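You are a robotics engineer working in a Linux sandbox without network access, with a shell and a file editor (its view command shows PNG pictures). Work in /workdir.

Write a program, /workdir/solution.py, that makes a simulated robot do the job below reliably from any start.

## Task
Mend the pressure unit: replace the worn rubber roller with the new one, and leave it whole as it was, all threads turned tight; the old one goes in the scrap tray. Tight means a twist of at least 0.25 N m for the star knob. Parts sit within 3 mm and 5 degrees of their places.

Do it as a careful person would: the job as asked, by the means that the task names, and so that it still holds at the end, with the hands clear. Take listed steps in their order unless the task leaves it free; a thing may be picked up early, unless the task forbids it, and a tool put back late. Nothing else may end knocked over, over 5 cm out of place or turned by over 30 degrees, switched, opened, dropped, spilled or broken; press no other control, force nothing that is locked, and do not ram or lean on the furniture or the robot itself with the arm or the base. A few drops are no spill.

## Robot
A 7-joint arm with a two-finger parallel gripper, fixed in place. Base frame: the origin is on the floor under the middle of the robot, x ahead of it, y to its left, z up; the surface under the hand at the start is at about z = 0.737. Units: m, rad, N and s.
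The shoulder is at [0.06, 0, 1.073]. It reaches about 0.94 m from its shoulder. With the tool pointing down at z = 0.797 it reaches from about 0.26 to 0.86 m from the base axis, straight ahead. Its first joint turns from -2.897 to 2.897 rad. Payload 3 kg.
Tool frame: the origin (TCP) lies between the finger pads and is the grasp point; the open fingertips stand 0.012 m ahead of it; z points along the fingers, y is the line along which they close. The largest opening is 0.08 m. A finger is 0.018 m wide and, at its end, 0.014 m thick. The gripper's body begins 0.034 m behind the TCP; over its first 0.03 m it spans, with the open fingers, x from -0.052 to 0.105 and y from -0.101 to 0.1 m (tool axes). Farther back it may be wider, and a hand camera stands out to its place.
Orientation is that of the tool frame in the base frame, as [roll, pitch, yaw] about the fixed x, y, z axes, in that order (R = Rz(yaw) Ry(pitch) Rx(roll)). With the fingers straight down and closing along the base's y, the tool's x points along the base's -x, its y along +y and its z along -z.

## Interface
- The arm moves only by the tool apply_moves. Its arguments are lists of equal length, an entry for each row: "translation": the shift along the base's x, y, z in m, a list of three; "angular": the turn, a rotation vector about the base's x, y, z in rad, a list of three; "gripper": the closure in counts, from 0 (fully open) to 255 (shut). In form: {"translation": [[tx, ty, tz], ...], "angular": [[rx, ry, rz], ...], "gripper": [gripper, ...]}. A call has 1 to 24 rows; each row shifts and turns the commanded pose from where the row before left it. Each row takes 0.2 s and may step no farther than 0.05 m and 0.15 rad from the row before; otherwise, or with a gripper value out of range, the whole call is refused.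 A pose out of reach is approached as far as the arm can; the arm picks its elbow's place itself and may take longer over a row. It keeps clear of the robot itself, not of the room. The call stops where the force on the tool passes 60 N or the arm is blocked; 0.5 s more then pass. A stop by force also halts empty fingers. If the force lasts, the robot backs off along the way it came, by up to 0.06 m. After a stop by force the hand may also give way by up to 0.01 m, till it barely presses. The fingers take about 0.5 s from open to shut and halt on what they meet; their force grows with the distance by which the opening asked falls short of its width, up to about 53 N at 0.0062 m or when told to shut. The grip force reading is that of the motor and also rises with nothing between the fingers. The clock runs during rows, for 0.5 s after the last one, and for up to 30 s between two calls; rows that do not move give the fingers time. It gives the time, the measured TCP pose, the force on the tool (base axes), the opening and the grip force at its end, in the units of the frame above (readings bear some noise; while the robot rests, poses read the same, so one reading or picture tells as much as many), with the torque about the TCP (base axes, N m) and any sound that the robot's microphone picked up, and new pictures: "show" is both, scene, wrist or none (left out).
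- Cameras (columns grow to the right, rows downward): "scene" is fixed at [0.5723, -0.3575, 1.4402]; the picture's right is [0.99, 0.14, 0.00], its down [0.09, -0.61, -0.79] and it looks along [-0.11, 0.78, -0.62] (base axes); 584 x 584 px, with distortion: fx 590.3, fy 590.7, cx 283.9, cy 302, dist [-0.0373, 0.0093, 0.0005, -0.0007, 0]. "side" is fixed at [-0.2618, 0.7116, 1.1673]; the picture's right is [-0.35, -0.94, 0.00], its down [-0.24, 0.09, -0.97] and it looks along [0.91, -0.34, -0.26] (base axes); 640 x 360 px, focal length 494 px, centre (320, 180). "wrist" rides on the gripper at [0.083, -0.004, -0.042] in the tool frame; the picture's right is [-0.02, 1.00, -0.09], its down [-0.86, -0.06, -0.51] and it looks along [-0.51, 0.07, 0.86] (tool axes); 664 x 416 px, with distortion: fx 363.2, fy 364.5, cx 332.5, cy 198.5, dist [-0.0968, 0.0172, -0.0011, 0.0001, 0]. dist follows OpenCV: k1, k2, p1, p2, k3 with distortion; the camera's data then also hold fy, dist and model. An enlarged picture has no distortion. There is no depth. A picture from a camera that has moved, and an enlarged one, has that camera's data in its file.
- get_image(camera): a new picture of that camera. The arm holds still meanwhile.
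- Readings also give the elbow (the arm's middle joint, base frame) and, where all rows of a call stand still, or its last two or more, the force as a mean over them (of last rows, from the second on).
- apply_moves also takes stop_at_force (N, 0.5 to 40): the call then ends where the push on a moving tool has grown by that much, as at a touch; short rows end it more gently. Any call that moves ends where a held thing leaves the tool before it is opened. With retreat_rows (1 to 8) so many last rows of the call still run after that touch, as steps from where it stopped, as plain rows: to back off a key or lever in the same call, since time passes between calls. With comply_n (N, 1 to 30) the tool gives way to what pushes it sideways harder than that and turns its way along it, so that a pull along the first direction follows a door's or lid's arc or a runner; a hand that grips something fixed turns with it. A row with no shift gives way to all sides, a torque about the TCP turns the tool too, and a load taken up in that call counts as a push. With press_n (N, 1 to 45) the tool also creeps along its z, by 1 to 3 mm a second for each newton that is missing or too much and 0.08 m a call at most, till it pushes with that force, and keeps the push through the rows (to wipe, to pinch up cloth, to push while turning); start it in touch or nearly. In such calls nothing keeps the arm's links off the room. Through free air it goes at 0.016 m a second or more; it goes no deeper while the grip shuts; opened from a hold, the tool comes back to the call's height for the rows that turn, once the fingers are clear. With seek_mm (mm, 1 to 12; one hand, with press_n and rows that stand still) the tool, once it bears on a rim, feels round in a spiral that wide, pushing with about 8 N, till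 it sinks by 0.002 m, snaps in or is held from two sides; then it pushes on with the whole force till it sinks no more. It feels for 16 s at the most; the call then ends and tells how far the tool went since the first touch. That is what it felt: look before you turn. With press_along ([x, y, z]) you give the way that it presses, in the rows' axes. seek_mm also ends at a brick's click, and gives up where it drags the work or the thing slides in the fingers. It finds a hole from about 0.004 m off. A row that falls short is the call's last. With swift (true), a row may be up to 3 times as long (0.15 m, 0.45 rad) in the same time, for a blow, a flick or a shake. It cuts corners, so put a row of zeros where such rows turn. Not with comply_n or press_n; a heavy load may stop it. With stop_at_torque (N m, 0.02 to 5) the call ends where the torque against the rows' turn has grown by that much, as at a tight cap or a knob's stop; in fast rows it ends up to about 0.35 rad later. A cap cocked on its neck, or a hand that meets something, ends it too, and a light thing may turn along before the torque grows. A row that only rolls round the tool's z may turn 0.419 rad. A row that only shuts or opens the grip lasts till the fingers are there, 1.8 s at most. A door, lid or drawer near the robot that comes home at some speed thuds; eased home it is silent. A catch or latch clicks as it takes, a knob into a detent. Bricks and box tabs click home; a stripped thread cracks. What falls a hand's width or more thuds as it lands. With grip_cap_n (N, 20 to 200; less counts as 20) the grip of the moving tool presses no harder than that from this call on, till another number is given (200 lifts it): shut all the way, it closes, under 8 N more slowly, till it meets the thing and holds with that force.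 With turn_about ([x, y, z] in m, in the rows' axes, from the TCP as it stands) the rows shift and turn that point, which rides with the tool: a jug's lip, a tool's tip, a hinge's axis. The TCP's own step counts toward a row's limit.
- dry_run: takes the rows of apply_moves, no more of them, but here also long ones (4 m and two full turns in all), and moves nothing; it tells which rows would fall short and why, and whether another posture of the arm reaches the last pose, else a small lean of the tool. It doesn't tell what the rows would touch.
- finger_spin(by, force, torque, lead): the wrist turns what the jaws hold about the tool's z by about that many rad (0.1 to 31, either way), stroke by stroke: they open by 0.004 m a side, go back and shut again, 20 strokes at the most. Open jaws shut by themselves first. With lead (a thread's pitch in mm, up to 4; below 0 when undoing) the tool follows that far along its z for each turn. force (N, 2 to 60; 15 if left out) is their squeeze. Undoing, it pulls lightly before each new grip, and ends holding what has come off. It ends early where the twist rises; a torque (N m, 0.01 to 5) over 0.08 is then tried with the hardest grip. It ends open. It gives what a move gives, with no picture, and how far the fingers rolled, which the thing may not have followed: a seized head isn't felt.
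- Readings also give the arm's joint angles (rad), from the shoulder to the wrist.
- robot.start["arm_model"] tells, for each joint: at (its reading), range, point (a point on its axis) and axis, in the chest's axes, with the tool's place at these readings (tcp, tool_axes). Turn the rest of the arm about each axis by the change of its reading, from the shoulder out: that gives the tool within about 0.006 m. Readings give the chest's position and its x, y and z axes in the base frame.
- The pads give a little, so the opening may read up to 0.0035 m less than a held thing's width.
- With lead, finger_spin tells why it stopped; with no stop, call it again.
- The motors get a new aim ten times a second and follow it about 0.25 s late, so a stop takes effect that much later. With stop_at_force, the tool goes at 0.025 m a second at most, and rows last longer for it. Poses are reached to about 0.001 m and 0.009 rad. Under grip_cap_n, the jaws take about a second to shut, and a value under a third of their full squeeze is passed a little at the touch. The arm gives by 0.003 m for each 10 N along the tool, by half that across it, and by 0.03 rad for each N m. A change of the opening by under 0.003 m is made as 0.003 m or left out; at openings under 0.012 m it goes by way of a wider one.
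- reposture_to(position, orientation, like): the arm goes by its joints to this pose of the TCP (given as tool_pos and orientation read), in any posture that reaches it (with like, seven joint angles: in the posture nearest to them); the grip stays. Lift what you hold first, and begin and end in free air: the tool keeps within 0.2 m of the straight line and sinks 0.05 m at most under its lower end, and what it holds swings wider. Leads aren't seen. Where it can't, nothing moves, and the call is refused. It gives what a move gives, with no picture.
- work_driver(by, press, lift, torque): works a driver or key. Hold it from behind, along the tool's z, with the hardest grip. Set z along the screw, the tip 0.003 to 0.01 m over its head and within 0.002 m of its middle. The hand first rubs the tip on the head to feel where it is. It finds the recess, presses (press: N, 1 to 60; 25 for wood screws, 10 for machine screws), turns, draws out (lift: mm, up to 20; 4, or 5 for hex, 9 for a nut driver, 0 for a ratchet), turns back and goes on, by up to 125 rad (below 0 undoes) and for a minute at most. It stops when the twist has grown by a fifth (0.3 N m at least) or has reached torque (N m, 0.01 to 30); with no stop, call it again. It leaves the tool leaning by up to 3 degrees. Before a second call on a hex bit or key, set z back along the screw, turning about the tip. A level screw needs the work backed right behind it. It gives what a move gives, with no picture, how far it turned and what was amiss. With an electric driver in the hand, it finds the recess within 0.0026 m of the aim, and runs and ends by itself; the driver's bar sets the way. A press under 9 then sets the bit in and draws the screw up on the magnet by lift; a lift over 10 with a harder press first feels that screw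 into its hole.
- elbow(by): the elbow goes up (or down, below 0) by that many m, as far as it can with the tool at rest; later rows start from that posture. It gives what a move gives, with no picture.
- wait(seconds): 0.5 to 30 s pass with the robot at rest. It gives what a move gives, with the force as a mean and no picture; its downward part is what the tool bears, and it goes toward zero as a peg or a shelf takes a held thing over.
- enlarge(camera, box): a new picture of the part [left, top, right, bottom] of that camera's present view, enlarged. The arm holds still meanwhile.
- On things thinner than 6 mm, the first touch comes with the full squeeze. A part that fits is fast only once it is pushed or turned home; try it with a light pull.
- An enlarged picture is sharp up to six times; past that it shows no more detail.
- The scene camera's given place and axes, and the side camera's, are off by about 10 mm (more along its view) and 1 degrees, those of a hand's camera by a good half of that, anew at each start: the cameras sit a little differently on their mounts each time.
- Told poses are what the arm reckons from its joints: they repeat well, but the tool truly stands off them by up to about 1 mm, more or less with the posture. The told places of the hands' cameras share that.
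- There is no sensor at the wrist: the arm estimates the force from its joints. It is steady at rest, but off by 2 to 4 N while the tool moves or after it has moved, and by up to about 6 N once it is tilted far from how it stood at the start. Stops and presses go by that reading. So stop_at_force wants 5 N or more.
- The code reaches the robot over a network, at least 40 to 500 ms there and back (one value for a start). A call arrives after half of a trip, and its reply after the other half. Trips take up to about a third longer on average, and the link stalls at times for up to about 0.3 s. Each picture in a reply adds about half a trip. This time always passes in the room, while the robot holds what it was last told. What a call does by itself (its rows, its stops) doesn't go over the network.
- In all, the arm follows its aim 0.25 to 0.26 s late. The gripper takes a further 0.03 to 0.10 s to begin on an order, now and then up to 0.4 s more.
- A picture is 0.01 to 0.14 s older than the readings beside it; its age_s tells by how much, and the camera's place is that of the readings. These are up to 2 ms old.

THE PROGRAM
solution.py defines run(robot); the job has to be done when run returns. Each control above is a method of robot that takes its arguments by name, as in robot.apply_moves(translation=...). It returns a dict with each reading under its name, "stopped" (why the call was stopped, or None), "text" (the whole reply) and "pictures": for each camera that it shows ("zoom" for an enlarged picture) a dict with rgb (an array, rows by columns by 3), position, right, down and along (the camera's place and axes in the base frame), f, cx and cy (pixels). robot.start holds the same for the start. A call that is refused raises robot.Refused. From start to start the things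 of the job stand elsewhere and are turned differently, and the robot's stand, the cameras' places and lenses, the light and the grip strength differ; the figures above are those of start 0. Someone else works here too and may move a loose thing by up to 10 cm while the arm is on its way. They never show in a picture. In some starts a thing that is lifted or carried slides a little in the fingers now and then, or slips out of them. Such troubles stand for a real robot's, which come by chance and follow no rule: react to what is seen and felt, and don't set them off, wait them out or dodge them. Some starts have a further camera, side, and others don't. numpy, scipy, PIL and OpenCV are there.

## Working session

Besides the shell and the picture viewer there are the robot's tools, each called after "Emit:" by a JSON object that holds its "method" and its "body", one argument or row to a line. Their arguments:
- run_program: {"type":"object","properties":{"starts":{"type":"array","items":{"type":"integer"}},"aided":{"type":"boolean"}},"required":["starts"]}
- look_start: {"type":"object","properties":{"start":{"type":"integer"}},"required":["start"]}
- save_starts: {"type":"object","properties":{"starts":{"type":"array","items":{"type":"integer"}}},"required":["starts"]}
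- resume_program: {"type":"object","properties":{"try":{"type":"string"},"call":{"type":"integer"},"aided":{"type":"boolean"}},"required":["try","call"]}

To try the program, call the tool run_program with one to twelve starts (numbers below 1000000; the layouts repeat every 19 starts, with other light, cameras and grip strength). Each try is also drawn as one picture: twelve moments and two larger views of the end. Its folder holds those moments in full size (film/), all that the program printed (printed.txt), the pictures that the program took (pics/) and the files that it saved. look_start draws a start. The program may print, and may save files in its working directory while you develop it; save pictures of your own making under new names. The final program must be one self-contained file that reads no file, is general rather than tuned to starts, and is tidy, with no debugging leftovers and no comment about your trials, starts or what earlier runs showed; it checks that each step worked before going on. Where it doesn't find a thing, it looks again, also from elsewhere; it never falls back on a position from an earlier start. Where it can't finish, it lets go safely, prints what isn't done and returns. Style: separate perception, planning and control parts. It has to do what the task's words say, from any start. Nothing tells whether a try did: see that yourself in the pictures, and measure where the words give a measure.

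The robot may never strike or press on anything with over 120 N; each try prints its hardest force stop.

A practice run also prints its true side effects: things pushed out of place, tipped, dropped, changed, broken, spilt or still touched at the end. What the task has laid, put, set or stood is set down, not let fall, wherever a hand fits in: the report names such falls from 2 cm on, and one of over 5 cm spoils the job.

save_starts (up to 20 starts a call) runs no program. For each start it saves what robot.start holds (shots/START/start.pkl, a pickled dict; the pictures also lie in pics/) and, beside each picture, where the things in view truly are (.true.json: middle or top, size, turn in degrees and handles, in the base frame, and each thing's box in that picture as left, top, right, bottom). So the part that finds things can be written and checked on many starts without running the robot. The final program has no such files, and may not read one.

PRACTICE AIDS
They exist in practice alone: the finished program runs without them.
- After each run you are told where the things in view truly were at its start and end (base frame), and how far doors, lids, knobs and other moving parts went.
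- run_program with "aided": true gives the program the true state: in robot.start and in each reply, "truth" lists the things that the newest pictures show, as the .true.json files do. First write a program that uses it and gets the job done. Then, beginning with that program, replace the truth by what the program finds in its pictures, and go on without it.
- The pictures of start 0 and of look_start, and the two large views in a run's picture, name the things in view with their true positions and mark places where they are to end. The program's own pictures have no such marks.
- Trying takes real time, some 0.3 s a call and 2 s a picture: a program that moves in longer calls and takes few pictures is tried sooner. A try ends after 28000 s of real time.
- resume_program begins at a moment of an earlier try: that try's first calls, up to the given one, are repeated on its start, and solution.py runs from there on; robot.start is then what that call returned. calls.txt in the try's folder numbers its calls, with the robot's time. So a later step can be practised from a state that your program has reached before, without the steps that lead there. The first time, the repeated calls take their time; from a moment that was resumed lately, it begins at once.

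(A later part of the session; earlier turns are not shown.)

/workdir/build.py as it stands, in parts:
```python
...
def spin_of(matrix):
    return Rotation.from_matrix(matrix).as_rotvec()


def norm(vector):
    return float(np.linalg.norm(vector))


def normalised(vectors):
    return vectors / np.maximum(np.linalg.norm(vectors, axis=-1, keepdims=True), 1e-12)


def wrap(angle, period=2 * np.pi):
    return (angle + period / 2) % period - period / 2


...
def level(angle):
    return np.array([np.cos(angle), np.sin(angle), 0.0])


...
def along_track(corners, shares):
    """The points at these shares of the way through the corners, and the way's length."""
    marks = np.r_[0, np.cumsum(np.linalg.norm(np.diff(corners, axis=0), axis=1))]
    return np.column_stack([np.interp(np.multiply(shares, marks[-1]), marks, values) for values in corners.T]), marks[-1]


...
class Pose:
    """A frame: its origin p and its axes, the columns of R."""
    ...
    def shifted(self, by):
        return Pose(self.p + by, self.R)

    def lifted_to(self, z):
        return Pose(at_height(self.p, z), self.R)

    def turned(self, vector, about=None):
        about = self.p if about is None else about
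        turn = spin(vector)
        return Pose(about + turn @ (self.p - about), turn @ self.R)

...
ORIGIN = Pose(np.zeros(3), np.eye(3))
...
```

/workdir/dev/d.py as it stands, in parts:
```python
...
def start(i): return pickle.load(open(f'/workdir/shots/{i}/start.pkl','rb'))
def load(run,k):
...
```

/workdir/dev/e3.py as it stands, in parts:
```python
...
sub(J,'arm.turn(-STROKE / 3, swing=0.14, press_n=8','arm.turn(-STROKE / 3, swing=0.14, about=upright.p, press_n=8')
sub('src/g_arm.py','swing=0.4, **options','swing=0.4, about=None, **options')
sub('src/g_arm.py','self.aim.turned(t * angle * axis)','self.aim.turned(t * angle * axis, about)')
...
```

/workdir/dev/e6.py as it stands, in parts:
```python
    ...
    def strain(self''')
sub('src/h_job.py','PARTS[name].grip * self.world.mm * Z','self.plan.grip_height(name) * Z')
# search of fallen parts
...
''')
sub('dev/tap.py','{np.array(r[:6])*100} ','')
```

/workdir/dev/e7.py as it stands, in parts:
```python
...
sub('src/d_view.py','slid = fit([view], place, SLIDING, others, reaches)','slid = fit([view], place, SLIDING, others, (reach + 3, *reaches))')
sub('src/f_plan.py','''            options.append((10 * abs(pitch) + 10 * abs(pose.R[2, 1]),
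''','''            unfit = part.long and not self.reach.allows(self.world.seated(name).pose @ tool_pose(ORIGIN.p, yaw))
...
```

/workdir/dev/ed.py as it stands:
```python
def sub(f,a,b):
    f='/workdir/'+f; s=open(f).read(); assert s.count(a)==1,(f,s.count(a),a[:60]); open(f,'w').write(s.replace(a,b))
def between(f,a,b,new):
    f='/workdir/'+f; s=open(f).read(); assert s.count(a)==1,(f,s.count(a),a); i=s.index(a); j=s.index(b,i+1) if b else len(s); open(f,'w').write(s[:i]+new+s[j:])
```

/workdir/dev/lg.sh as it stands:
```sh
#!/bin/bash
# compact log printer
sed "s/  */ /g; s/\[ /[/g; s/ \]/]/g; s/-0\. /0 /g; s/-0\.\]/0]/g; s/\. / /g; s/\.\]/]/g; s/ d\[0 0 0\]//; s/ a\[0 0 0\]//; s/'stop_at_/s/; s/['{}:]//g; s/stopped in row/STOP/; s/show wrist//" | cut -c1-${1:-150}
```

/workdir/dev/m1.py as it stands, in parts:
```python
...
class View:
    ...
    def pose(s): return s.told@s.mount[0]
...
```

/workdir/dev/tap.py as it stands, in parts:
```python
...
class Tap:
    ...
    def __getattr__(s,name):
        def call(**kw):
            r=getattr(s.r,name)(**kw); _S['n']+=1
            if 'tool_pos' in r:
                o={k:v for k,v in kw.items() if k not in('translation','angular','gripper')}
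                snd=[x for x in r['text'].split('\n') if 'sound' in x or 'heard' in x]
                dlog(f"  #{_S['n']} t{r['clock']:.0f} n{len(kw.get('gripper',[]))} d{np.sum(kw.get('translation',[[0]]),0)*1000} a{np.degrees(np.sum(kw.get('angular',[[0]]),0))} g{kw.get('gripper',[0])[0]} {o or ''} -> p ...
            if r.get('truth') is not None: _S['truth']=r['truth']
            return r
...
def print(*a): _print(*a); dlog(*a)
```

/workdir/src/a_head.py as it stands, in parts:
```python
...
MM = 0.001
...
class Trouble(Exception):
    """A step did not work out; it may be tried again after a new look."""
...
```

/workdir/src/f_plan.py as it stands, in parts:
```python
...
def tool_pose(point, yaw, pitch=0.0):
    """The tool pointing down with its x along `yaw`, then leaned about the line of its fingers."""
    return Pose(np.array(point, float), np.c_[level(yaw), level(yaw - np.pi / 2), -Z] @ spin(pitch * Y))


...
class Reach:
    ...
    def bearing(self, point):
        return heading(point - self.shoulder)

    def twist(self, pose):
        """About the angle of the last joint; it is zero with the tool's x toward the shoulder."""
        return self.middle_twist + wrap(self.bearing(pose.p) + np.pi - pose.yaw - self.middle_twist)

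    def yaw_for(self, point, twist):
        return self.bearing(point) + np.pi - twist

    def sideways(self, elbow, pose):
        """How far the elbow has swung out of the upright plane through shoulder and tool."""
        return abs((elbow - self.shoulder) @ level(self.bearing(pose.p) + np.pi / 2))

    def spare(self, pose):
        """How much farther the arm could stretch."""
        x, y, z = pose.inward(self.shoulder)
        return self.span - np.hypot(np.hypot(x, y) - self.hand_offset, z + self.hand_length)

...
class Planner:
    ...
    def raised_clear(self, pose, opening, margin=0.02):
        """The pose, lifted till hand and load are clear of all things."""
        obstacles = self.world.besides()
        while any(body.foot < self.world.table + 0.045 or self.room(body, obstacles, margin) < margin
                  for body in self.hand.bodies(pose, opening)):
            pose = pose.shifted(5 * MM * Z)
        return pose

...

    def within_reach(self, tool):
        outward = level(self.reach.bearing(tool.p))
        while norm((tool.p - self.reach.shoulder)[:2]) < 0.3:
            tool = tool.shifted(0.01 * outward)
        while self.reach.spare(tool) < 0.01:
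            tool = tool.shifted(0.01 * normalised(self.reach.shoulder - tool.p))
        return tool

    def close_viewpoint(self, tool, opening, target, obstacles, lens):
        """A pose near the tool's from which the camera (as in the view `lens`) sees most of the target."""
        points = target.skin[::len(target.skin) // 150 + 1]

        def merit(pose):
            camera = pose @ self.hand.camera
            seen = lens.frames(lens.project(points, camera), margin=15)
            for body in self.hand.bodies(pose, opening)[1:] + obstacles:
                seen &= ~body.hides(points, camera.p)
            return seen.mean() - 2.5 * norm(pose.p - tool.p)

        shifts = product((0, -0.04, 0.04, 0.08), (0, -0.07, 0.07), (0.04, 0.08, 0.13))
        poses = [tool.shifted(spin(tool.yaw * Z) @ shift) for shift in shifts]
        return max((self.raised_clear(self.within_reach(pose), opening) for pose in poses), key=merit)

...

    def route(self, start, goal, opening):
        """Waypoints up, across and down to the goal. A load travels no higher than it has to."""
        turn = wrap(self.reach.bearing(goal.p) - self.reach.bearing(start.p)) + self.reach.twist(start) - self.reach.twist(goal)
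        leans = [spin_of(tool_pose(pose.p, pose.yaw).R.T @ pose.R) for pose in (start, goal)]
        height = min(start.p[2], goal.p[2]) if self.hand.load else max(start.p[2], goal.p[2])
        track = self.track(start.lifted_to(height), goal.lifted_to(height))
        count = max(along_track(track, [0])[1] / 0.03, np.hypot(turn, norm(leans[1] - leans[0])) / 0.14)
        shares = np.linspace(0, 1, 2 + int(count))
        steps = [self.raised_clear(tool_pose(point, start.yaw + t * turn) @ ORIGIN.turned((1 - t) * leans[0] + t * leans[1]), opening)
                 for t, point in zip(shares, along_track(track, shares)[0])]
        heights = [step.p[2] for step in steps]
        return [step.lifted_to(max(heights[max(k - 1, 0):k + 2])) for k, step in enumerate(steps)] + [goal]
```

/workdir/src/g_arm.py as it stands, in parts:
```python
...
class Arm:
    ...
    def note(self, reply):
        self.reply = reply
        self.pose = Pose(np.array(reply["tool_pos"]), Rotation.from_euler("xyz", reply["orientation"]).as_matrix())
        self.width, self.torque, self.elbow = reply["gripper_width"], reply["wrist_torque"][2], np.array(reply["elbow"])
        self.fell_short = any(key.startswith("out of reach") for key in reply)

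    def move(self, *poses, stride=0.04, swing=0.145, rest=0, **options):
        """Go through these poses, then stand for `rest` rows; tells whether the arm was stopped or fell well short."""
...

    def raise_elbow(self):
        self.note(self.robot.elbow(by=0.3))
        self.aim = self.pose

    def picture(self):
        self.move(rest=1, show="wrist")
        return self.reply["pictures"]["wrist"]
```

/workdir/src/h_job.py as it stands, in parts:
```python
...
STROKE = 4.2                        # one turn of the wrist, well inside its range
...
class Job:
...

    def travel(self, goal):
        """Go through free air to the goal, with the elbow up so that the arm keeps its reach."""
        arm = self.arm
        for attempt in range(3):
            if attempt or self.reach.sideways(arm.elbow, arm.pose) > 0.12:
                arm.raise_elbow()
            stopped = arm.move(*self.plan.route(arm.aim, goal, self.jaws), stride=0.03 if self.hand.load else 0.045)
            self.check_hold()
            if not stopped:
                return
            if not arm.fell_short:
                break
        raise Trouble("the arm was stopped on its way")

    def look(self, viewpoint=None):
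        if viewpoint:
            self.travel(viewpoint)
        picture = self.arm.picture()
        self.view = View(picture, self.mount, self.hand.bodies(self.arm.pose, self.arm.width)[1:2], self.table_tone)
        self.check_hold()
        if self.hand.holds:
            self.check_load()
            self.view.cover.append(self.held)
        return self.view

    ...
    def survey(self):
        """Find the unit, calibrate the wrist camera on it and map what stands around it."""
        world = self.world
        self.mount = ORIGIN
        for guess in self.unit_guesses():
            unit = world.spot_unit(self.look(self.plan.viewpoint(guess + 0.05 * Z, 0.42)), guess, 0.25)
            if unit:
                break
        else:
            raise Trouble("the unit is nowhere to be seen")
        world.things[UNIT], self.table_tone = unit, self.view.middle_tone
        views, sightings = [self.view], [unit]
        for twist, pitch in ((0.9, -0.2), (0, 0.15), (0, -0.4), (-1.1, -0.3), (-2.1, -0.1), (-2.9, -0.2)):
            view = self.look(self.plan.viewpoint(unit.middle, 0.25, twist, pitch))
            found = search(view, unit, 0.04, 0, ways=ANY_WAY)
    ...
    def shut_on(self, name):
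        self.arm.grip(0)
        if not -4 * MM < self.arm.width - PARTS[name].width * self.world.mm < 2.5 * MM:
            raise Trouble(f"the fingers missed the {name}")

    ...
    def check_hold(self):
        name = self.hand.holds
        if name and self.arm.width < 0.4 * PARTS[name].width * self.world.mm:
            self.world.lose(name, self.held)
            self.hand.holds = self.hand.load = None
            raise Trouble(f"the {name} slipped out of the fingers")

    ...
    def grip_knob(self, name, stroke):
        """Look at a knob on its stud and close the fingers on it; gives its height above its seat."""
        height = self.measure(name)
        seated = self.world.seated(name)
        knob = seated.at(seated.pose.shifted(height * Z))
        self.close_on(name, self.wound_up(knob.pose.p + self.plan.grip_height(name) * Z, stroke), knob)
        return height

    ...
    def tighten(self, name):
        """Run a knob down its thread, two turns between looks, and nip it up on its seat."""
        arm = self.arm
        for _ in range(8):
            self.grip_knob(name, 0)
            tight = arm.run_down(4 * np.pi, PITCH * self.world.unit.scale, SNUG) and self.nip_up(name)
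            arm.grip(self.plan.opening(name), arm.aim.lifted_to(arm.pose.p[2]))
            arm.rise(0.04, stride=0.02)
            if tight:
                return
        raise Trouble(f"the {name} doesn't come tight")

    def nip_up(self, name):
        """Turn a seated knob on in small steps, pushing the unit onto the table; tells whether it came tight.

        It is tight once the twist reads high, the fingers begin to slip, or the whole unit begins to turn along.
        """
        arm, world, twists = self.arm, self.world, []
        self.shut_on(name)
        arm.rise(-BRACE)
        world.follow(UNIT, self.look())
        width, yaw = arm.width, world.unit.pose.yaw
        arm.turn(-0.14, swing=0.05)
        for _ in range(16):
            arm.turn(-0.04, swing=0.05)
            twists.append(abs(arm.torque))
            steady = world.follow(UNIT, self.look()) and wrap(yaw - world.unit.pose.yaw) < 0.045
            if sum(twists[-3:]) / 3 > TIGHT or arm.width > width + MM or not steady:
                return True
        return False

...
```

```bash
cd /workdir; for s in 111 114 115 116 117 113; do echo "=== $s"; grep -B1 "finger_spin" runs/030_start$s/log.txt | dev/lg.sh 250 | sed 's/d\[0\] a\[0\] g0 by.*0.18//; s/F\[[^]]*\]//' | grep -v '^--' | cut -c1-150; done; grep -c "out of re" runs/030_start11[14567]/log.txt; grep -h "elbow" runs/030_start11[14567]/log.txt | dev/lg.sh 200 | head
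```

```text
=== 111
 #330 t609 n2 g255 -> p[91.3 630 866.8] y-47.8  T0.05 w36.5 q-0.67 e3
 #331 t663 n0  -> p[91.5 629.8 863.4] y-48.9  T0.0 w56.9 q-0.51 finger_spin fingers r=12.566 e7
 #338 t673 n2 g255 -> p[91.1 630.5 865.5] y-48.0  T0.11 w36.5 q-0.52 e8
 #339 t725 n0  -> p[91.8 630 862.7] y-49.4  T0.02 w56.9 q-0.46 finger_spin fingers r=12.566 e9
 #346 t736 n2 g255 -> p[91.2 630.5 862.2] y-48.0  T0.09 w36.5 q-0.47 e9
 #347 t776 n0  -> p[91.3 630.5 860.2] y-145.4  T0.09 w55.9 q1.08 the twist at the wrist rose to the torque asked for finger_spin fingers r=8.221 e4
 #407 t851 n2 g255 -> p[285.1 611.4 867.4] y-65.3  T0.04 w36.5 q-0.55 e7
 #408 t905 n0  -> p[285.2 610.9 866.2] y-66.2  T0.04 w55.9 q-0.59 finger_spin fingers r=12.566 e5
 #415 t914 n2 g255 -> p[285.1 611.3 865.1] y-65.3  T0.04 w36.5 q-0.60 e5
 #416 t968 n0  -> p[285.4 610.7 863.6] y-66.2  T0.05 w55.9 q-0.59 finger_spin fingers r=12.566 e5
 #423 t978 n2 g255 -> p[284.9 611.5 862.8] y-65.5  T0.05 w36.5 q-0.59 e5
 #424 t1017 n0  -> p[285.6 610.6 860.9] y-160.2  T0.09 w55.9 q0.92 the twist at the wrist rose to the torque asked for finger_spin fingers r=8.412 e2
=== 114
 #348 t639 n2 g255 -> p[450.7 516.6 847] y-81.9  T0.11 w34.0 q-0.56 e6
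 #349 t692 n0  -> p[451 517.3 845.6] y-83.3  T0.06 w52.5 q-0.58 finger_spin fingers r=12.566 e5
 #359 t705 n2 g255 -> p[451.2 516.7 844.6] y-82.3  T0.1 w33.7 q-0.58 e6
 #360 t758 n0  -> p[450.6 517.5 842.7] y-83.4  T-0.04 w52.5 q-0.57 finger_spin fingers r=12.566 e6
 #368 t770 n2 g255 -> p[450.5 516.6 842.3] y-82.1  T0.03 w34.0 q-0.58 e6
 #369 t821 n0  -> p[450.5 517 840.5] y-162.7  T0.01 w52.5 q0.69 the twist at the wrist rose to the torque asked for finger_spin fingers r=11.554 e2
 #412 t886 n2 g255 -> p[569.6 378.2 846.3] y-98.4  T-0.07 w33.7 q-0.64 e4
 #413 t938 n0  -> p[569.7 378.7 844.1] y-99.1  T-0.08 w52.5 q-0.60 finger_spin fingers r=12.566 e5
 #421 t950 n2 g255 -> p[569.7 378.7 845.1] y-98.3  T0.01 w34.0 q-0.61 e5
 #422 t1003 n0  -> p[569.7 379 843.4] y-99.5  T-0.01 w52.5 q-0.58 finger_spin fingers r=12.566 e5
 #429 t1014 n2 g255 -> p[569.6 377.9 842.1] y-98.5  T0.1 w33.7 q-0.60 e5
 #430 t1065 n0  -> p[569.9 378.7 840.7] y-177.3  T-0.01 w52.5 q0.63 the twist at the wrist rose to the torque asked for finger_spin fingers r=11.554 e
=== 115
 #348 t668 n2 g255 -> p[5.4 602.8 849.8] y-39.9  T0.1 w35.0 q-0.71 e2
 #349 t721 n0  -> p[6.4 601.8 848.2] y-41.1  T-0.04 w54.5 q-0.50 finger_spin fingers r=12.566 e8
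 #358 t734 n2 g255 -> p[5.1 601 848.5] y-39.7  T0.08 w35.0 q-0.50 e8
 #359 t787 n0  -> p[6 600.8 847.8] y-40.8  T0.12 w54.5 q-0.41 finger_spin fingers r=12.566 e9
 #366 t797 n2 g255 -> p[5.6 600.7 845] y-40.0  T0.05 w34.7 q-0.44 e10
 #367 t850 n0  -> p[6 599.8 844.3] y-41.3  T0.01 w54.5 q-0.41 finger_spin fingers r=12.566 e10
 #375 t862 n2 g255 -> p[5.8 599.4 843.1] y-39.8  T0.11 w35.0 q-0.42 e10
 #376 t890 n0  the twist at the wrist rose to the torque asked for finger_spin fingers r=4.014 e9
 #415 t951 n2 g255 -> p[190.3 599.2 850.2] y-57.6  T-0.04 w35.0 q-0.48 e8
 #416 t1004 n0  -> p[191.2 599 849] y-58.2  T-0.06 w54.5 q-0.55 finger_spin fingers r=12.566 e5
 #423 t1015 n2 g255 -> p[190.3 598.4 848.7] y-57.4  T0.08 w35.0 q-0.56 e6
 #424 t1068 n0  -> p[190.8 596.8 846.7] y-58.3  T0.17 w54.5 q-0.56 finger_spin fingers r=12.566 e6
 #433 t1081 n2 g255 -> p[190 596.2 846.3] y-57.2  T0.03 w35.0 q-0.57 e6
 #434 t1134 n0  -> p[190.8 595.9 843.9] y-58.6  T0.0 w54.5 q-0.53 finger_spin fingers r=12.566 e5
 #444 t1148 n2 g255 -> p[189.9 595.4 843.3] y-57.1  T-0.05 w35.0 q-0.56 e6
 #445 t1174 n0  -> p[191 594.7 842.9] y-67.5  T0.07 w54.5 q-0.38 the twist at the wrist rose to the torque asked for finger_spin fingers r=3.91 e6
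=== 116
 #341 t695 n2 g255 -> p[190 661.4 845.1] y-56.0  T-0.02 w34.6 q-0.65 e4
 #342 t748 n0  -> p[190.3 660.8 842.3] y-57.1  T0.05 w54.0 q-0.55 finger_spin fingers r=12.566 e6
 #349 t760 n2 g255 -> p[190 661.2 842.8] y-55.8  T0.08 w34.6 q-0.57 e6
 #350 t813 n0  -> p[190.3 660.8 840.6] y-57.1  T-0.11 w53.3 q-0.56 finger_spin fingers r=12.566 e6
 #358 t826 n2 g255 -> p[189.9 661.4 840.1] y-56.3  T0.07 w34.6 q-0.56 e6
 #359 t879 n0  -> p[190 661.1 838.1] y-56.7  T0.07 w54.2 q-0.55 finger_spin fingers r=12.566 e6
 #372 t897 n2 g255 -> p[189.7 661 837.6] y-56.2  T0.13 w34.6 q-0.56 e6
 #373 t911 n0  -> p[189.8 661 837.2] y-48.5  T0.15 w54.0 q-0.67 the twist at the wrist rose to the torque asked for finger_spin fingers r=0.733 e7
 #431 t996 n2 g255 -> p[373.1 696.1 846.1] y-69.0  T0.05 w34.8 q-0.65 e4
 #432 t1050 n0  -> p[372.8 696.6 844.3] y-69.8  T0.13 w54.2 q-0.63 finger_spin fingers r=12.566 e4
 #439 t1062 n2 g255 -> p[373 695.8 844.1] y-69.5  T0.13 w34.8 q-0.63 e4
 #440 t1115 n0  -> p[372.7 696.5 841.9] y-70.5  T0.15 w54.2 q-0.59 finger_spin fingers r=12.566 e4
 #449 t1129 n2 g255 -> p[373.1 695.7 841.8] y-68.9  T0.18 w34.8 q-0.63 e4
 #450 t1182 n0  -> p[373 696.1 838.8] y-70.1  T0.17 w54.2 q-0.61 finger_spin fingers r=12.566 e4
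 #457 t1193 n2 g255 -> p[373.1 695.6 838.8] y-69.2  T0.22 w34.8 q-0.63 e4
 #458 t1208 n0  w54.2 q-0.75 the twist at the wrist rose to the torque asked for finger_spin fingers r=0.733 e5
=== 117
 #326 t682 n2 g255 -> p[181.6 668.8 847.4] y-55.3  T-0.09 w36.3 q-0.73 e1
 #327 t735 n0  -> p[181.6 668.3 845.9] y-56.1  T-0.07 w55.8 q-0.55 finger_spin fingers r=12.566 e6
 #334 t747 n2 g255 -> p[181.8 668.5 846.1] y-55.3  T0.07 w36.3 q-0.58 e6
 #335 t800 n0  -> p[182 668.4 844.7] y-56.4  T-0.06 w55.8 q-0.57 finger_spin fingers r=12.566 e6
 #342 t812 n2 g255 -> p[182 668.7 843] y-55.3  T-0.05 w36.3 q-0.57 e6
 #343 t865 n0  -> p[181.8 668.7 840.8] y-55.8  T-0.04 w55.8 q-0.57 finger_spin fingers r=12.566 e6
 #350 t877 n2 g255 -> p[182.5 669 840.1] y-55.3  T-0.1 w36.0 q-0.57 e6
 #351 t905 n0  w55.8 q1.17 the twist at the wrist rose to the torque asked for finger_spin fingers r=5.253 e0
 #399 t983 n2 g255 -> p[362.1 597.8 848] y-71.9  T-0.16 w36.0 q-0.65 e4
 #400 t1036 n0  -> p[362.7 596.3 845.5] y-72.8  T-0.06 w55.8 q-0.56 finger_spin fingers r=12.566 e6
 #407 t1048 n2 g255 -> p[362.3 598 845.3] y-72.0  T-0.13 w36.0 q-0.58 e6
 #408 t1102 n0  -> p[363.2 596.4 843.5] y-72.7  T-0.07 w55.8 q-0.58 finger_spin fingers r=12.566 e6
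 #419 t1118 n2 g255 -> p[363 597.3 842.2] y-71.6  T-0.12 w36.0 q-0.58 e6
 #420 t1172 n0  -> p[362.7 597.4 840.6] y-72.7  T-0.16 w55.8 q-0.55 finger_spin fingers r=12.566 e6
 #427 t1183 n2 g255 -> p[362.8 597.3 840.3] y-72.0  T0.15 w36.0 q-0.57 e6
 #428 t1211 n0  -> p[363.5 596.8 838.5] y-179.3  T0.12 w55.5 q1.12 the twist at the wrist rose to the torque asked for finger_spin fingers r=5.253 e1
=== 113
 #316 t580 n2 g255 -> p[71 512.9 847] y-46.4  T0.17 w34.0 q-0.45 e8
 #317 t633 n0  -> p[71.9 512.8 844.6] y-47.1  T0.17 w52.4 q-0.43 finger_spin fingers r=12.566 e8
 #325 t645 n2 g255 -> p[71 513.2 845.7] y-46.1  T0.21 w34.4 q-0.44 e8
 #326 t697 n0  -> p[71.6 512.1 843.8] y-46.3  T0.17 w52.4 q-0.43 finger_spin fingers r=12.566 e9
 #333 t707 n2 g255 -> p[70.6 513.5 842.7] y-46.3  T0.23 w34.2 q-0.42 e9
 #334 t758 n0  -> p[71.4 512.7 840.1] y-46.4  T0.11 w52.4 q-0.43 finger_spin fingers r=12.566 e9
 #344 t771 n2 g255 -> p[71.1 512.5 841] y-46.3  T0.15 w34.4 q-0.42 e9
 #345 t784 n0  -> p[71.2 512.7 841] y-67.6  T0.09 w52.6 q-0.08 the twist at the wrist rose to the torque asked for finger_spin fingers r=0.192 e8
 #388 t846 n2 g255 -> p[252.4 537.6 847.5] y-64.4  T0.17 w34.2 q-0.50 e7
 #389 t890 n0  -> p[252.7 536.5 845.1] y115.0  T0.08 w52.4 q2.08 finger_spin fingers r=12.566 e7
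runs/030_start111/log.txt:1
runs/030_start114/log.txt:0
runs/030_start115/log.txt:1
runs/030_start116/log.txt:1
runs/030_start117/log.txt:2
 #78 t193 n0 d[0] a[0] g0 by 0.3 -> p[90 629.2 882] y72.7 F[-0.2 1.3 -0.9] T-0.08 w36.2 q-2.73 elbow out of re=row 1 e4
 #86 t213 n0 d[0] a[0] g0 by 0.3 -> p[12.7 601.4 864.8] y79.9 F[0.2 -0.5 -1.9] T-0.11 w34.7 q-2.84 elbow out of re=row 1 e1
 #83 t213 n0 d[0] a[0] g0 by 0.3 -> p[188.9 662.1 860] y64.6 F[0.7 1.6 -1] T0.04 w34.6 q-2.74 elbow out of re=row 1 e4
 #11 t58 n0 d[0] a[0] g0 by 0.3 -> p[334.7 571.6 953] y-45.6 F[-0.7 -0.7 2.1] T-0.07 w80.0 q-1.31 elbow out of re=row 1 e8
 #87 t220 n0 d[0] a[0] g0 by 0.3 -> p[182 668.5 861.2] y64.9 F[0.8 -0.4 2.1] T-0.09 w36.3 q-2.80 elbow out of re=row 1 e2
```

View /workdir/start0/pics/000_side.png

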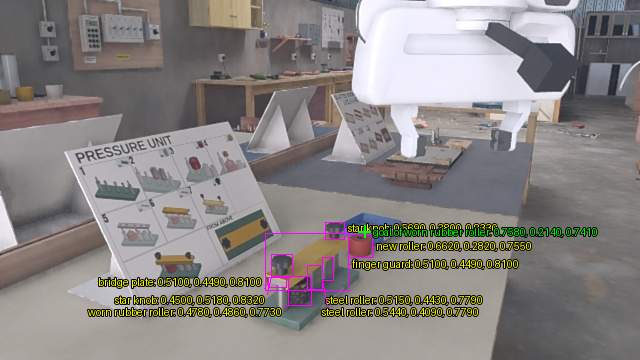

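```bash
cd /workdir; python - <<'E'
import pickle,glob,numpy as np
np.set_printoptions(precision=2,suppress=True,linewidth=200)
for f in sorted(glob.glob('shots/*/start.pkl'),key=lambda f:int(f.split('/')[1])):
    s=pickle.load(open(f,'rb')); p=np.array(s['tool_pos']); m=s['arm_model']; sh=np.array(s['chest position'])+m['point'][1]
    b=np.arctan2(*(p-sh)[1::-1])
    print(f.split('/')[1],np.array(s['joint angles']),p,round(b,2),np.array(s['elbow'])-sh)
print(m['axis'],m['range'])
E
cat src/a_head.py | head -60; grep -n "class Trouble" -A8 src/*.py
```

```text
0 [ 1.27 -0.32  0.18  2.35  0.06  1.1   1.41] [0.11 0.45 1.09] 1.47 [-0.02 -0.02  0.32]
1 [ 0.58 -0.24  0.02  2.42  0.01  0.96  0.6 ] [0.43 0.26 1.04] 0.61 [0.   0.   0.33]
2 [ 1.17 -0.55  0.51  2.59  0.29  1.06  1.47] [0.01 0.38 1.06] 1.71 [-0.08 -0.08  0.31]
3 [ 1.31 -0.55  0.15  2.6   0.09  1.09  1.4 ] [0.1  0.37 1.07] 1.47 [-0.04 -0.09  0.31]
4 [ 1.05 -0.15  0.01  2.13  0.    1.17  1.06] [0.31 0.44 1.12] 1.06 [0.02 0.03 0.32]
5 [ 0.87 -0.35  0.79  2.38  0.29  1.03  1.47] [0.   0.45 1.05] 1.7 [-0.08 -0.    0.32]
6 [ 1.52 -0.35  0.37  2.41  0.14  1.06  1.8 ] [-0.09  0.41  1.07] 1.92 [-0.03 -0.03  0.32]
7 [ 0.33 -0.51 -0.08  2.44 -0.04  1.22  0.27] [0.44 0.09 1.13] 0.23 [-0.08 -0.03  0.32]
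8 [ 1.23 -0.52  0.01  2.72  0.01  0.93  1.23] [0.18 0.34 1.02] 1.23 [-0.03 -0.08  0.32]
9 [ 0.88 -0.05  0.01  2.21  0.    0.98  0.89] [0.39 0.4  1.04] 0.89 [0.04 0.05 0.32]
10 [ 1.34 -0.53  0.45  2.52  0.25  1.12  1.63] [-0.04  0.38  1.08] 1.84 [-0.06 -0.08  0.31]
11 [-1.46 -0.32 -0.03  2.4  -0.01  1.06 -1.48] [ 0.1  -0.44  1.08] -1.49 [-0.    0.02  0.33]
12 [ 0.87 -0.4   0.8   2.37  0.32  1.07  1.47] [-0.01  0.45  1.07] 1.72 [-0.09 -0.01  0.31]
13 [ 0.78 -0.21  0.    2.36  0.    1.    0.78] [0.39 0.33 1.05] 0.78 [0.01 0.01 0.33]
14 [ 0.77 -0.27  0.03  2.23  0.01  1.18  0.8 ] [0.39 0.34 1.12] 0.8 [-0.   -0.    0.33]
15 [ 1.05 -0.07  0.03  2.11  0.    1.1   1.08] [0.31 0.47 1.09] 1.08 [0.03 0.05 0.32]
16 [ 0.97 -0.24  0.86  2.2   0.2   1.1   1.72] [-0.09  0.48  1.09] 1.88 [-0.06  0.02  0.32]
17 [ 1.04 -0.52  0.63  2.51  0.34  1.09  1.44] [0.   0.4  1.06] 1.72 [-0.09 -0.06  0.31]
18 [ 0.48 -0.72  0.04  2.62  0.03  1.25  0.5 ] [0.35 0.17 1.11] 0.53 [-0.13 -0.06  0.29]
19 [ 1.08 -0.63  0.01  2.72  0.01  1.05  1.09] [0.22 0.3  1.05] 1.09 [-0.06 -0.11  0.3 ]
107 [ 0.97 -0.76  1.09  2.44  0.71  1.22  1.63] [-0.19  0.35  1.05] 2.19 [-0.17 -0.12  0.26]
[[0.0, 0.0, 1.0], [-0.8274, 0.5616, 0.0], [-0.3869, -0.5699, 0.7249], [-0.745, -0.2702, -0.6099], [-0.057, 0.9368, -0.3453], [-0.9982, -0.0604, 0.001], [-0.001, 0.0007, -1.0]] [[-2.86234, 2.86234], [-1.72788, 1.72788], [-2.86234, 2.86234], [0.10472, 3.03687], [-2.86234, 2.86234], [-0.57596, 3.12414], [-3.64774, 2.07694]]
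"""Mend the pressure unit: swap its worn rubber roller for the new one and build it up again.

The file has five parts: geometry, perception, planning, control and the job itself.
Things are found by fitting their outlines to the pictures of the wrist camera.
"""
from contextlib import suppress
from dataclasses import dataclass, replace
from functools import cached_property, lru_cache
from itertools import product

import cv2
import numpy as np
from scipy.optimize import least_squares
from scipy.spatial import ConvexHull
from scipy.spatial.transform import Rotation

MM = 0.001
X, Y, Z = np.eye(3)


class Trouble(Exception):
    """A step did not work out; it may be tried again after a new look."""


class Blocked(Trouble):
    """Something is in the way, so the things may not be where they are believed to be."""


src/a_head.py:21:class Trouble(Exception):
src/a_head.py-22-    """A step did not work out; it may be tried again after a new look."""
src/a_head.py-23-
src/a_head.py-24-
src/a_head.py-25-class Blocked(Trouble):
src/a_head.py-26-    """Something is in the way, so the things may not be where they are believed to be."""
src/a_head.py-27-
src/a_head.py-28-
```

```bash
cd /workdir; python - <<'E'
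import sys; sys.path.insert(0,'dev')
from ed import *
sub('src/a_head.py','''class Blocked(Trouble):''','''class OutOfReach(Trouble):
    """The arm did not get to where it was sent, though nothing stopped it."""


class Blocked(Trouble):''')
between('src/f_plan.py','    def twist(self, pose):','    def yaw_for(','''    def twist(self, pose, near=None):
        """About the angle of the last joint, within half a turn of `near`; it is zero with the tool's x toward the shoulder."""
        near = self.middle_twist if near is None else near
        return near + wrap(self.bearing(pose.p) + np.pi - pose.yaw - near)

''')
between('src/f_plan.py','    def sideways(self, elbow, pose):','    def spare(','''    def upright_posture(self, pose, joints):
        """Joint angles like these, but with the elbow in the upright plane through shoulder and tool."""
        return [self.bearing(pose.p), joints[1], 0.0, joints[3], 0.0, joints[5], self.twist(pose, joints[6])]

''')
between('src/f_plan.py','    def within_reach(self, tool):','    def close_viewpoint(','''    def within_reach(self, tool, margin=0.01):
        outward = level(self.reach.bearing(tool.p))
        while norm((tool.p - self.reach.shoulder)[:2]) < 0.28 + 2 * margin:
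            tool = tool.shifted(5 * MM * outward)
        while self.reach.spare(tool) < margin:
            tool = tool.shifted(5 * MM * normalised(self.reach.shoulder - tool.p))
        return tool

    def aloft(self, tool):
        """A pose over this one that is well above everything on the table, with the arm far from stretched."""
        return self.within_reach(tool.lifted_to(max(tool.p[2], self.world.table + 0.3)), margin=0.04)

''')
between('src/f_plan.py','    def route(self, start, goal, opening):',None,'''    def route(self, start, goal, opening, wrist):
        """Waypoints up, across and down to the goal, from this angle of the wrist. A load travels no higher than it has to."""
        reach = self.reach
        turn = wrap(reach.bearing(goal.p) - reach.bearing(start.p)) + reach.twist(start, wrist) - reach.twist(goal)
        leans = [spin_of(tool_pose(pose.p, pose.yaw).R.T @ pose.R) for pose in (start, goal)]
        height = min(start.p[2], goal.p[2]) if self.hand.load else max(start.p[2], goal.p[2])
        track = self.track(start.lifted_to(height), goal.lifted_to(height))
        count = max(along_track(track, [0])[1] / 0.03, np.hypot(turn, norm(leans[1] - leans[0])) / 0.14)
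        shares = np.linspace(0, 1, 2 + int(count))
        steps = [tool_pose(point, start.yaw + t * turn) @ ORIGIN.turned((1 - t) * leans[0] + t * leans[1])
                 for t, point in zip(shares, along_track(track, shares)[0])]
        steps = [self.raised_clear(self.within_reach(self.raised_clear(step, opening), margin=0), opening) for step in steps]
        heights = [step.p[2] for step in steps]
        return [step.lifted_to(max(heights[max(k - 1, 0):k + 2])) for k, step in enumerate(steps)] + [goal]


''')
sub('src/g_arm.py','''self.width, self.torque, self.elbow = reply["gripper_width"], reply["wrist_torque"][2], np.array(reply["elbow"])''',
'''self.width, self.torque, self.joints = reply["gripper_width"], reply["wrist_torque"][2], reply["joint angles"]''')
between('src/g_arm.py','    def raise_elbow(self):','    def picture(','''    def reposture(self, like):
        """Take up the posture nearest to these joint angles, with the tool ending where it is."""
        self.note(self.robot.reposture_to(position=self.reply["tool_pos"], orientation=self.reply["orientation"],
                                          like=[float(angle) for angle in like]))
        self.aim = self.pose

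''')
between('src/h_job.py','    def travel(self, goal):','        picture = self.arm.picture()','''    def straighten(self):
        """High over the table, bring the elbow upright; swung to the side, it costs the arm much of its reach."""
        arm = self.arm
        arm.move(self.plan.raised_clear(arm.pose, self.jaws), self.plan.aloft(arm.pose))
        with suppress(self.robot.Refused):
            arm.reposture(self.reach.upright_posture(arm.pose, arm.joints))

    def travel(self, goal, may_straighten=True):
        """Go through free air to the goal."""
        arm = self.arm
        stopped = arm.move(*self.plan.route(arm.aim, goal, self.jaws, arm.joints[6]), stride=0.03 if self.hand.load else 0.045)
        self.check_hold()
        if not stopped:
            return
        if not arm.fell_short:
            raise Trouble("the arm was stopped on its way")
        if not may_straighten:
            raise OutOfReach("the arm doesn't reach its goal")
        self.straighten()
        self.travel(goal, may_straighten=False)

    def look(self, viewpoint=None):
        if viewpoint:
            with suppress(OutOfReach):
                self.travel(viewpoint)
''')
sub('src/h_job.py','''        self.mount = ORIGIN
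        for guess''','''        self.mount = ORIGIN
        if abs(self.arm.joints[2]) > 0.3:
            self.straighten()
        for guess''')
sub('src/h_job.py','''            self.grip_knob(name, 0)
''','''            self.grip_knob(name, -STROKE / 2)
''')
sub('src/h_job.py','''        arm, world, twists = self.arm, self.world, []
        self.shut_on(name)''','''        arm, world, twists = self.arm, self.world, []
        if self.reach.twist(arm.pose, arm.joints[6]) > self.reach.most_twist - 0.5:
            arm.turn(np.pi)
        self.shut_on(name)''')
sub('dev/tap.py','''f"e{_S['job'].reach.sideways(np.array(r['elbow']),Pose(np.array(r['tool_pos']),None))*100:.0f}"''',
'''f"e{(np.array(r['elbow'])-_S['job'].reach.shoulder)@level(_S['job'].reach.bearing(np.array(r['tool_pos']))+np.pi/2)*100:.0f}"''')
E
dev/mk.sh tap; python dev/nip.py 030; cat dev/nip.py
```

```text
103 h5.49 S12.5 h3.14 S12.5 h0.71 S6.44! .29 .05(3.0)(3.0) h-0.21
103 h5.12 S12.5
110 h7.22 S12.5
111 h6.06 S12.5 h3.9 S12.5 h0.94 S8.22! .31 .48(0.2) .32(0.4) .4(0.3) .61(0.2) .59(0.2)(0.2) h-0.59
111 h6.34 S12.5 h3.93 S12.5 h1.31 S8.41! .52 .33 .6 .58 h-0.4
113 h6.46 S12.5 h4.67 S12.5 h2.12 S12.5 h-0.45 S0.19! .29 .58(0.6) .53(0.7) .75(0.7)(0.8) h-0.58
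113 h6.56 S12.5
114 h6.45 S12.5 h4.12 S12.5 h1.9 S11.5! .29 .54(0.1) .51(0.2) .59(0.2)(0.3) h-0.42
114 h6.63 S12.5 h4.27 S12.5 h1.89 S11.5! .25 .54 .3 .61(-0.1)(0.1) h-0.37
115 h7.68 S12.5 h5.25 S12.5 h2.28 S12.5 h0.02 S4.01! .16 .08(4.5)(4.3) hNone h-0.77
115 h7.61 S12.5 h5.51 S12.5 h3.08 S12.5 h0.43 S3.91! .42 -.27(3.3)(4.4) h-0.51
116 h6.37 S12.5 h3.99 S12.5 h1.76 S12.5 h-0.86 S0.73! -.12 .26 .06(-0.1) .45(-0.1) -.01(-0.2) .69(-0.2) .65(-0.2) .4(-0.3)(-0.1) h-1.09
116 h7.25 S12.5 h4.75 S12.5 h2.32 S12.5 h-0.11 S0.73! .46 .53(-0.1) -.01(-0.1) .25(-0.1) .65 .45(-0.1) .8(-0.2) h-0.38
117 h7.52 S12.5 h5.52 S12.5 h3.09 S12.5 h0.28 S5.25! .17 .2(0.1) .23(0.3) .5(0.3) .24(0.3) .48(0.3) .39(0.1) .5(0.2)(0.2) h-0.74
117 h7.49 S12.5 h5.09 S12.5 h2.42 S12.5 h-0.24 S5.25! .46 .36 .62(-0.1) .56(-0.1)(-0.1) h-1.2
import re,glob,sys
for f in sorted(sum((glob.glob(f'/workdir/runs/{r}_*/log.txt') for r in sys.argv[1:]),[])):
    s='\n'+open(f).read()
    for sec in s.split('\n==')[1:]:
        h=sec.split('\n')[0]
        if 'star knob' not in h or 'refit' not in h: continue
        ev=[]; nip=False; y0=None
        for l in sec.split('\n'):
            m=re.search(r' T(-?[\d.]+) w([\d.]+) q(-?[\d.]+)',l)
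            if 'height_on_pin' in l: ev.append('h'+l.split()[-1]); nip=False
            if 'finger_spin' in l:
                nip='twist' in l; ev.append('S'+re.search(r'fingers r=(\S+)',l)[1][:4]+('!' if nip else '')); y0=None
            c=re.search(r'convincing unit (\w+) q(\S+).* y(\S+)',l)
            if nip and c:
                y0=float(c[3]) if y0 is None else y0; ev.append(('' if c[1]=='True' else 'F')+f"({y0-float(c[3]):.1f})")
            if nip and m and re.search(r'a\[.* -(2\.3|8\.) *\]',l): ev.append(m[1].replace('0.','.'))
            if nip and l.startswith('  rel'): ev.append('r'+l.split()[1][:-2])
        print(f.split('/')[-2][9:],' '.join(ev).replace(' (','(').replace('(0.0)','').replace('(-0.0)',''))
```

Emit:
{"method": "run_program", "body": {
  "starts": [107,112,103,110,113]
}}

```text
start 107: the program ran to its end; ended at 133 s after 120 calls; force stops 0; side effects: none; picture: runs/031_start107/film.png
truly, at the start (base frame, m): new roller middle [0.357, 0.59, 0.751], turned 162.0 degrees; steel roller middle [0.16, 0.696, 0.776], turned 6.0 degrees; steel roller middle [0.205, 0.701, 0.776], turned 6.0 degrees; bridge plate middle [0.152, 0.696, 0.808], turned 6.0 degrees; finger guard middle [0.152, 0.696, 0.808], turned 6.0 degrees; star knob middle [0.059, 0.686, 0.831], turned 125.0 degrees; star knob middle [0.245, 0.706, 0.83], turned 6.0 degrees; worn rubber roller middle [0.103, 0.69, 0.769], turned 6.0 degrees; scrap top [0.481, 0.695, 0.737], turned 3.0 degrees
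truly, at the end (base frame, m): new roller middle [0.357, 0.59, 0.751], turned 162.0 degrees; steel roller middle [0.16, 0.696, 0.776], turned 6.0 degrees; steel roller middle [0.205, 0.701, 0.776], turned 6.0 degrees; bridge plate middle [0.152, 0.696, 0.808], turned 6.0 degrees; finger guard middle [0.152, 0.696, 0.808], turned 6.0 degrees; star knob middle [0.059, 0.686, 0.831], turned 125.0 degrees; star knob middle [0.245, 0.706, 0.83], turned 6.0 degrees; worn rubber roller middle [0.103, 0.69, 0.769], turned 6.0 degrees; scrap top [0.481, 0.695, 0.737], turned 3.0 degrees
Trying again, as the arm doesn't reach its goal.
Trying again, as the arm doesn't reach its goal.
Trying again, as the arm doesn't reach its goal.
Trying again, as the arm doesn't reach its goal.
Trying again, as the arm doesn't reach its goal.
Giving up, as the arm doesn't reach its goal. Not done: take off the first star knob; take off the second star knob; take off the finger guard; take off the bridge plate; take off the collar; put the worn roller in the scrap tray; fit the new roller; fit the collar; fit the bridge plate; fit the finger guard; fit the first star knob; fit the second star knob; see that the worn roller is still in the scrap tray.
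cpu 43 calls 98 pics 15

start 112: the program ran to its end; ended at 1129 s after 517 calls; force stops 0; side effects: none; picture: runs/031_start112/film.png
truly, at the start (base frame, m): new roller middle [0.318, 0.647, 0.764], turned 25.0 degrees; steel roller middle [0.087, 0.679, 0.79], turned 6.0 degrees; steel roller middle [0.133, 0.684, 0.79], turned 6.0 degrees; bridge plate middle [0.08, 0.678, 0.821], turned 6.0 degrees; finger guard middle [0.08, 0.678, 0.821], turned 6.0 degrees; star knob middle [-0.014, 0.668, 0.846], turned 69.0 degrees; star knob middle [0.174, 0.688, 0.844], turned 6.0 degrees; worn rubber roller middle [0.03, 0.672, 0.783], turned 6.0 degrees; scrap top [0.443, 0.699, 0.75], turned -11.0 degrees; roller base middle [0.08, 0.678, 0.794], turned 6.0 degrees
truly, at the end (base frame, m): new roller middle [0.028, 0.672, 0.783], turned -5.0 degrees; steel roller middle [0.086, 0.679, 0.79], turned 6.0 degrees; steel roller middle [0.131, 0.684, 0.79], turned 6.0 degrees; bridge plate middle [0.078, 0.678, 0.821], turned 6.0 degrees; finger guard middle [0.078, 0.678, 0.821], turned 6.0 degrees; star knob middle [-0.016, 0.668, 0.844], turned 53.0 degrees; star knob middle [0.171, 0.689, 0.844], turned 5.0 degrees; worn rubber roller middle [0.442, 0.693, 0.769], turned 50.0 degrees; scrap top [0.444, 0.699, 0.75], turned -11.0 degrees; scrap tray middle [0.444, 0.699, 0.762], turned -11.0 degrees; roller base middle [0.078, 0.678, 0.794], turned 6.0 degrees
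The unit is mended.
cpu 64 calls 517 pics 76

start 103: the program ran to its end; ended at 1033 s after 487 calls; force stops 0; side effects: none; picture: runs/031_start103/film.png
truly, at the start (base frame, m): new roller middle [0.414, 0.423, 0.751], turned 93.0 degrees; steel roller middle [0.175, 0.543, 0.776], turned -3.0 degrees; steel roller middle [0.221, 0.541, 0.776], turned -3.0 degrees; bridge plate middle [0.168, 0.544, 0.807], turned -3.0 degrees; finger guard middle [0.168, 0.544, 0.807], turned -3.0 degrees; star knob middle [0.075, 0.548, 0.829], turned 114.0 degrees; star knob middle [0.26, 0.539, 0.829], turned -3.0 degrees; worn rubber roller middle [0.119, 0.546, 0.769], turned -3.0 degrees; scrap top [0.522, 0.494, 0.737], turned -7.0 degrees; roller base middle [0.168, 0.544, 0.78], turned -3.0 degrees
truly, at the end (base frame, m): new roller middle [0.119, 0.562, 0.769], turned 39.0 degrees; steel roller middle [0.175, 0.55, 0.776], turned -12.0 degrees; steel roller middle [0.219, 0.54, 0.776], turned -13.0 degrees; bridge plate middle [0.168, 0.551, 0.807], turned -12.0 degrees; finger guard middle [0.167, 0.552, 0.807], turned -12.0 degrees; star knob middle [0.077, 0.571, 0.829], turned 23.0 degrees; star knob middle [0.258, 0.532, 0.829], turned -4.0 degrees; worn rubber roller middle [0.522, 0.488, 0.755], turned 38.0 degrees; scrap top [0.522, 0.495, 0.737], turned -7.0 degrees; scrap tray middle [0.522, 0.495, 0.749], turned -7.0 degrees; roller base middle [0.167, 0.551, 0.78], turned -12.0 degrees; roller leaflet middle [0.22, 0.755, 0.866], turned -9.0 degrees
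Trying again, as the first star knob didn't go onto the unit.
The first star knob isn't seen where it was; looking for it.
The unit is mended.
cpu 65 calls 487 pics 75

start 110: the program ran to its end; ended at 1112 s after 471 calls; force stops 0; side effects: none; picture: runs/031_start110/film.png
truly, at the start (base frame, m): new roller middle [0.732, 0.25, 0.756], turned -48.0 degrees; steel roller middle [0.557, 0.362, 0.782], turned -36.0 degrees; steel roller middle [0.595, 0.334, 0.782], turned -36.0 degrees; bridge plate middle [0.55, 0.367, 0.815], turned -36.0 degrees; finger guard middle [0.55, 0.367, 0.815], turned -36.0 degrees; star knob middle [0.472, 0.425, 0.838], turned -36.0 degrees; star knob middle [0.629, 0.309, 0.839], turned 102.0 degrees; worn rubber roller middle [0.509, 0.398, 0.775], turned -36.0 degrees; scrap top [0.807, 0.093, 0.742], turned -50.0 degrees
truly, at the end (base frame, m): new roller middle [0.513, 0.4, 0.775], turned 27.0 degrees; steel roller middle [0.56, 0.364, 0.782], turned -37.0 degrees; steel roller middle [0.598, 0.336, 0.782], turned -37.0 degrees; bridge plate middle [0.554, 0.369, 0.815], turned -37.0 degrees; finger guard middle [0.554, 0.37, 0.815], turned -37.0 degrees; star knob middle [0.476, 0.428, 0.838], turned -81.0 degrees; star knob middle [0.632, 0.311, 0.838], turned 162.0 degrees; worn rubber roller middle [0.799, 0.083, 0.761], turned -4.0 degrees; scrap top [0.808, 0.093, 0.742], turned -50.0 degrees; scrap tray middle [0.808, 0.093, 0.753], turned -50.0 degrees; roller base middle [0.554, 0.369, 0.787], turned -37.0 degrees; roller leaflet middle [0.851, 0.487, 0.87], turned -50.0 degrees
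The second star knob isn't seen where it was; looking for it.
The unit is mended.
cpu 64 calls 471 pics 59

start 113: the program ran to its end; ended at 1034 s after 433 calls; force stops 0; side effects: none; picture: runs/031_start113/film.png
truly, at the start (base frame, m): new roller middle [0.343, 0.453, 0.755], turned -148.0 degrees; steel roller middle [0.171, 0.524, 0.78], turned 8.0 degrees; steel roller middle [0.216, 0.53, 0.78], turned 8.0 degrees; bridge plate middle [0.164, 0.523, 0.81], turned 8.0 degrees; finger guard middle [0.164, 0.523, 0.81], turned 8.0 degrees; star knob middle [0.073, 0.511, 0.834], turned 71.0 degrees; star knob middle [0.254, 0.535, 0.834], turned 103.0 degrees; worn rubber roller middle [0.116, 0.517, 0.773], turned 8.0 degrees; scrap top [0.518, 0.498, 0.742], turned 7.0 degrees
truly, at the end (base frame, m): new roller middle [0.117, 0.529, 0.773], turned 162.0 degrees; steel roller middle [0.173, 0.531, 0.78], turned 3.0 degrees; steel roller middle [0.218, 0.533, 0.78], turned 3.0 degrees; bridge plate middle [0.166, 0.531, 0.81], turned 2.0 degrees; finger guard middle [0.166, 0.531, 0.81], turned 2.0 degrees; star knob middle [0.075, 0.527, 0.832], turned 82.0 degrees; star knob middle [0.257, 0.535, 0.832], turned 102.0 degrees; worn rubber roller middle [0.519, 0.501, 0.76], turned 37.0 degrees; scrap top [0.518, 0.499, 0.742], turned 7.0 degrees; scrap tray middle [0.518, 0.499, 0.754], turned 7.0 degrees; roller base middle [0.166, 0.531, 0.784], turned 2.0 degrees
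The second star knob isn't seen where it was; looking for it.
The unit is mended.
cpu 62 calls 433 pics 59
```

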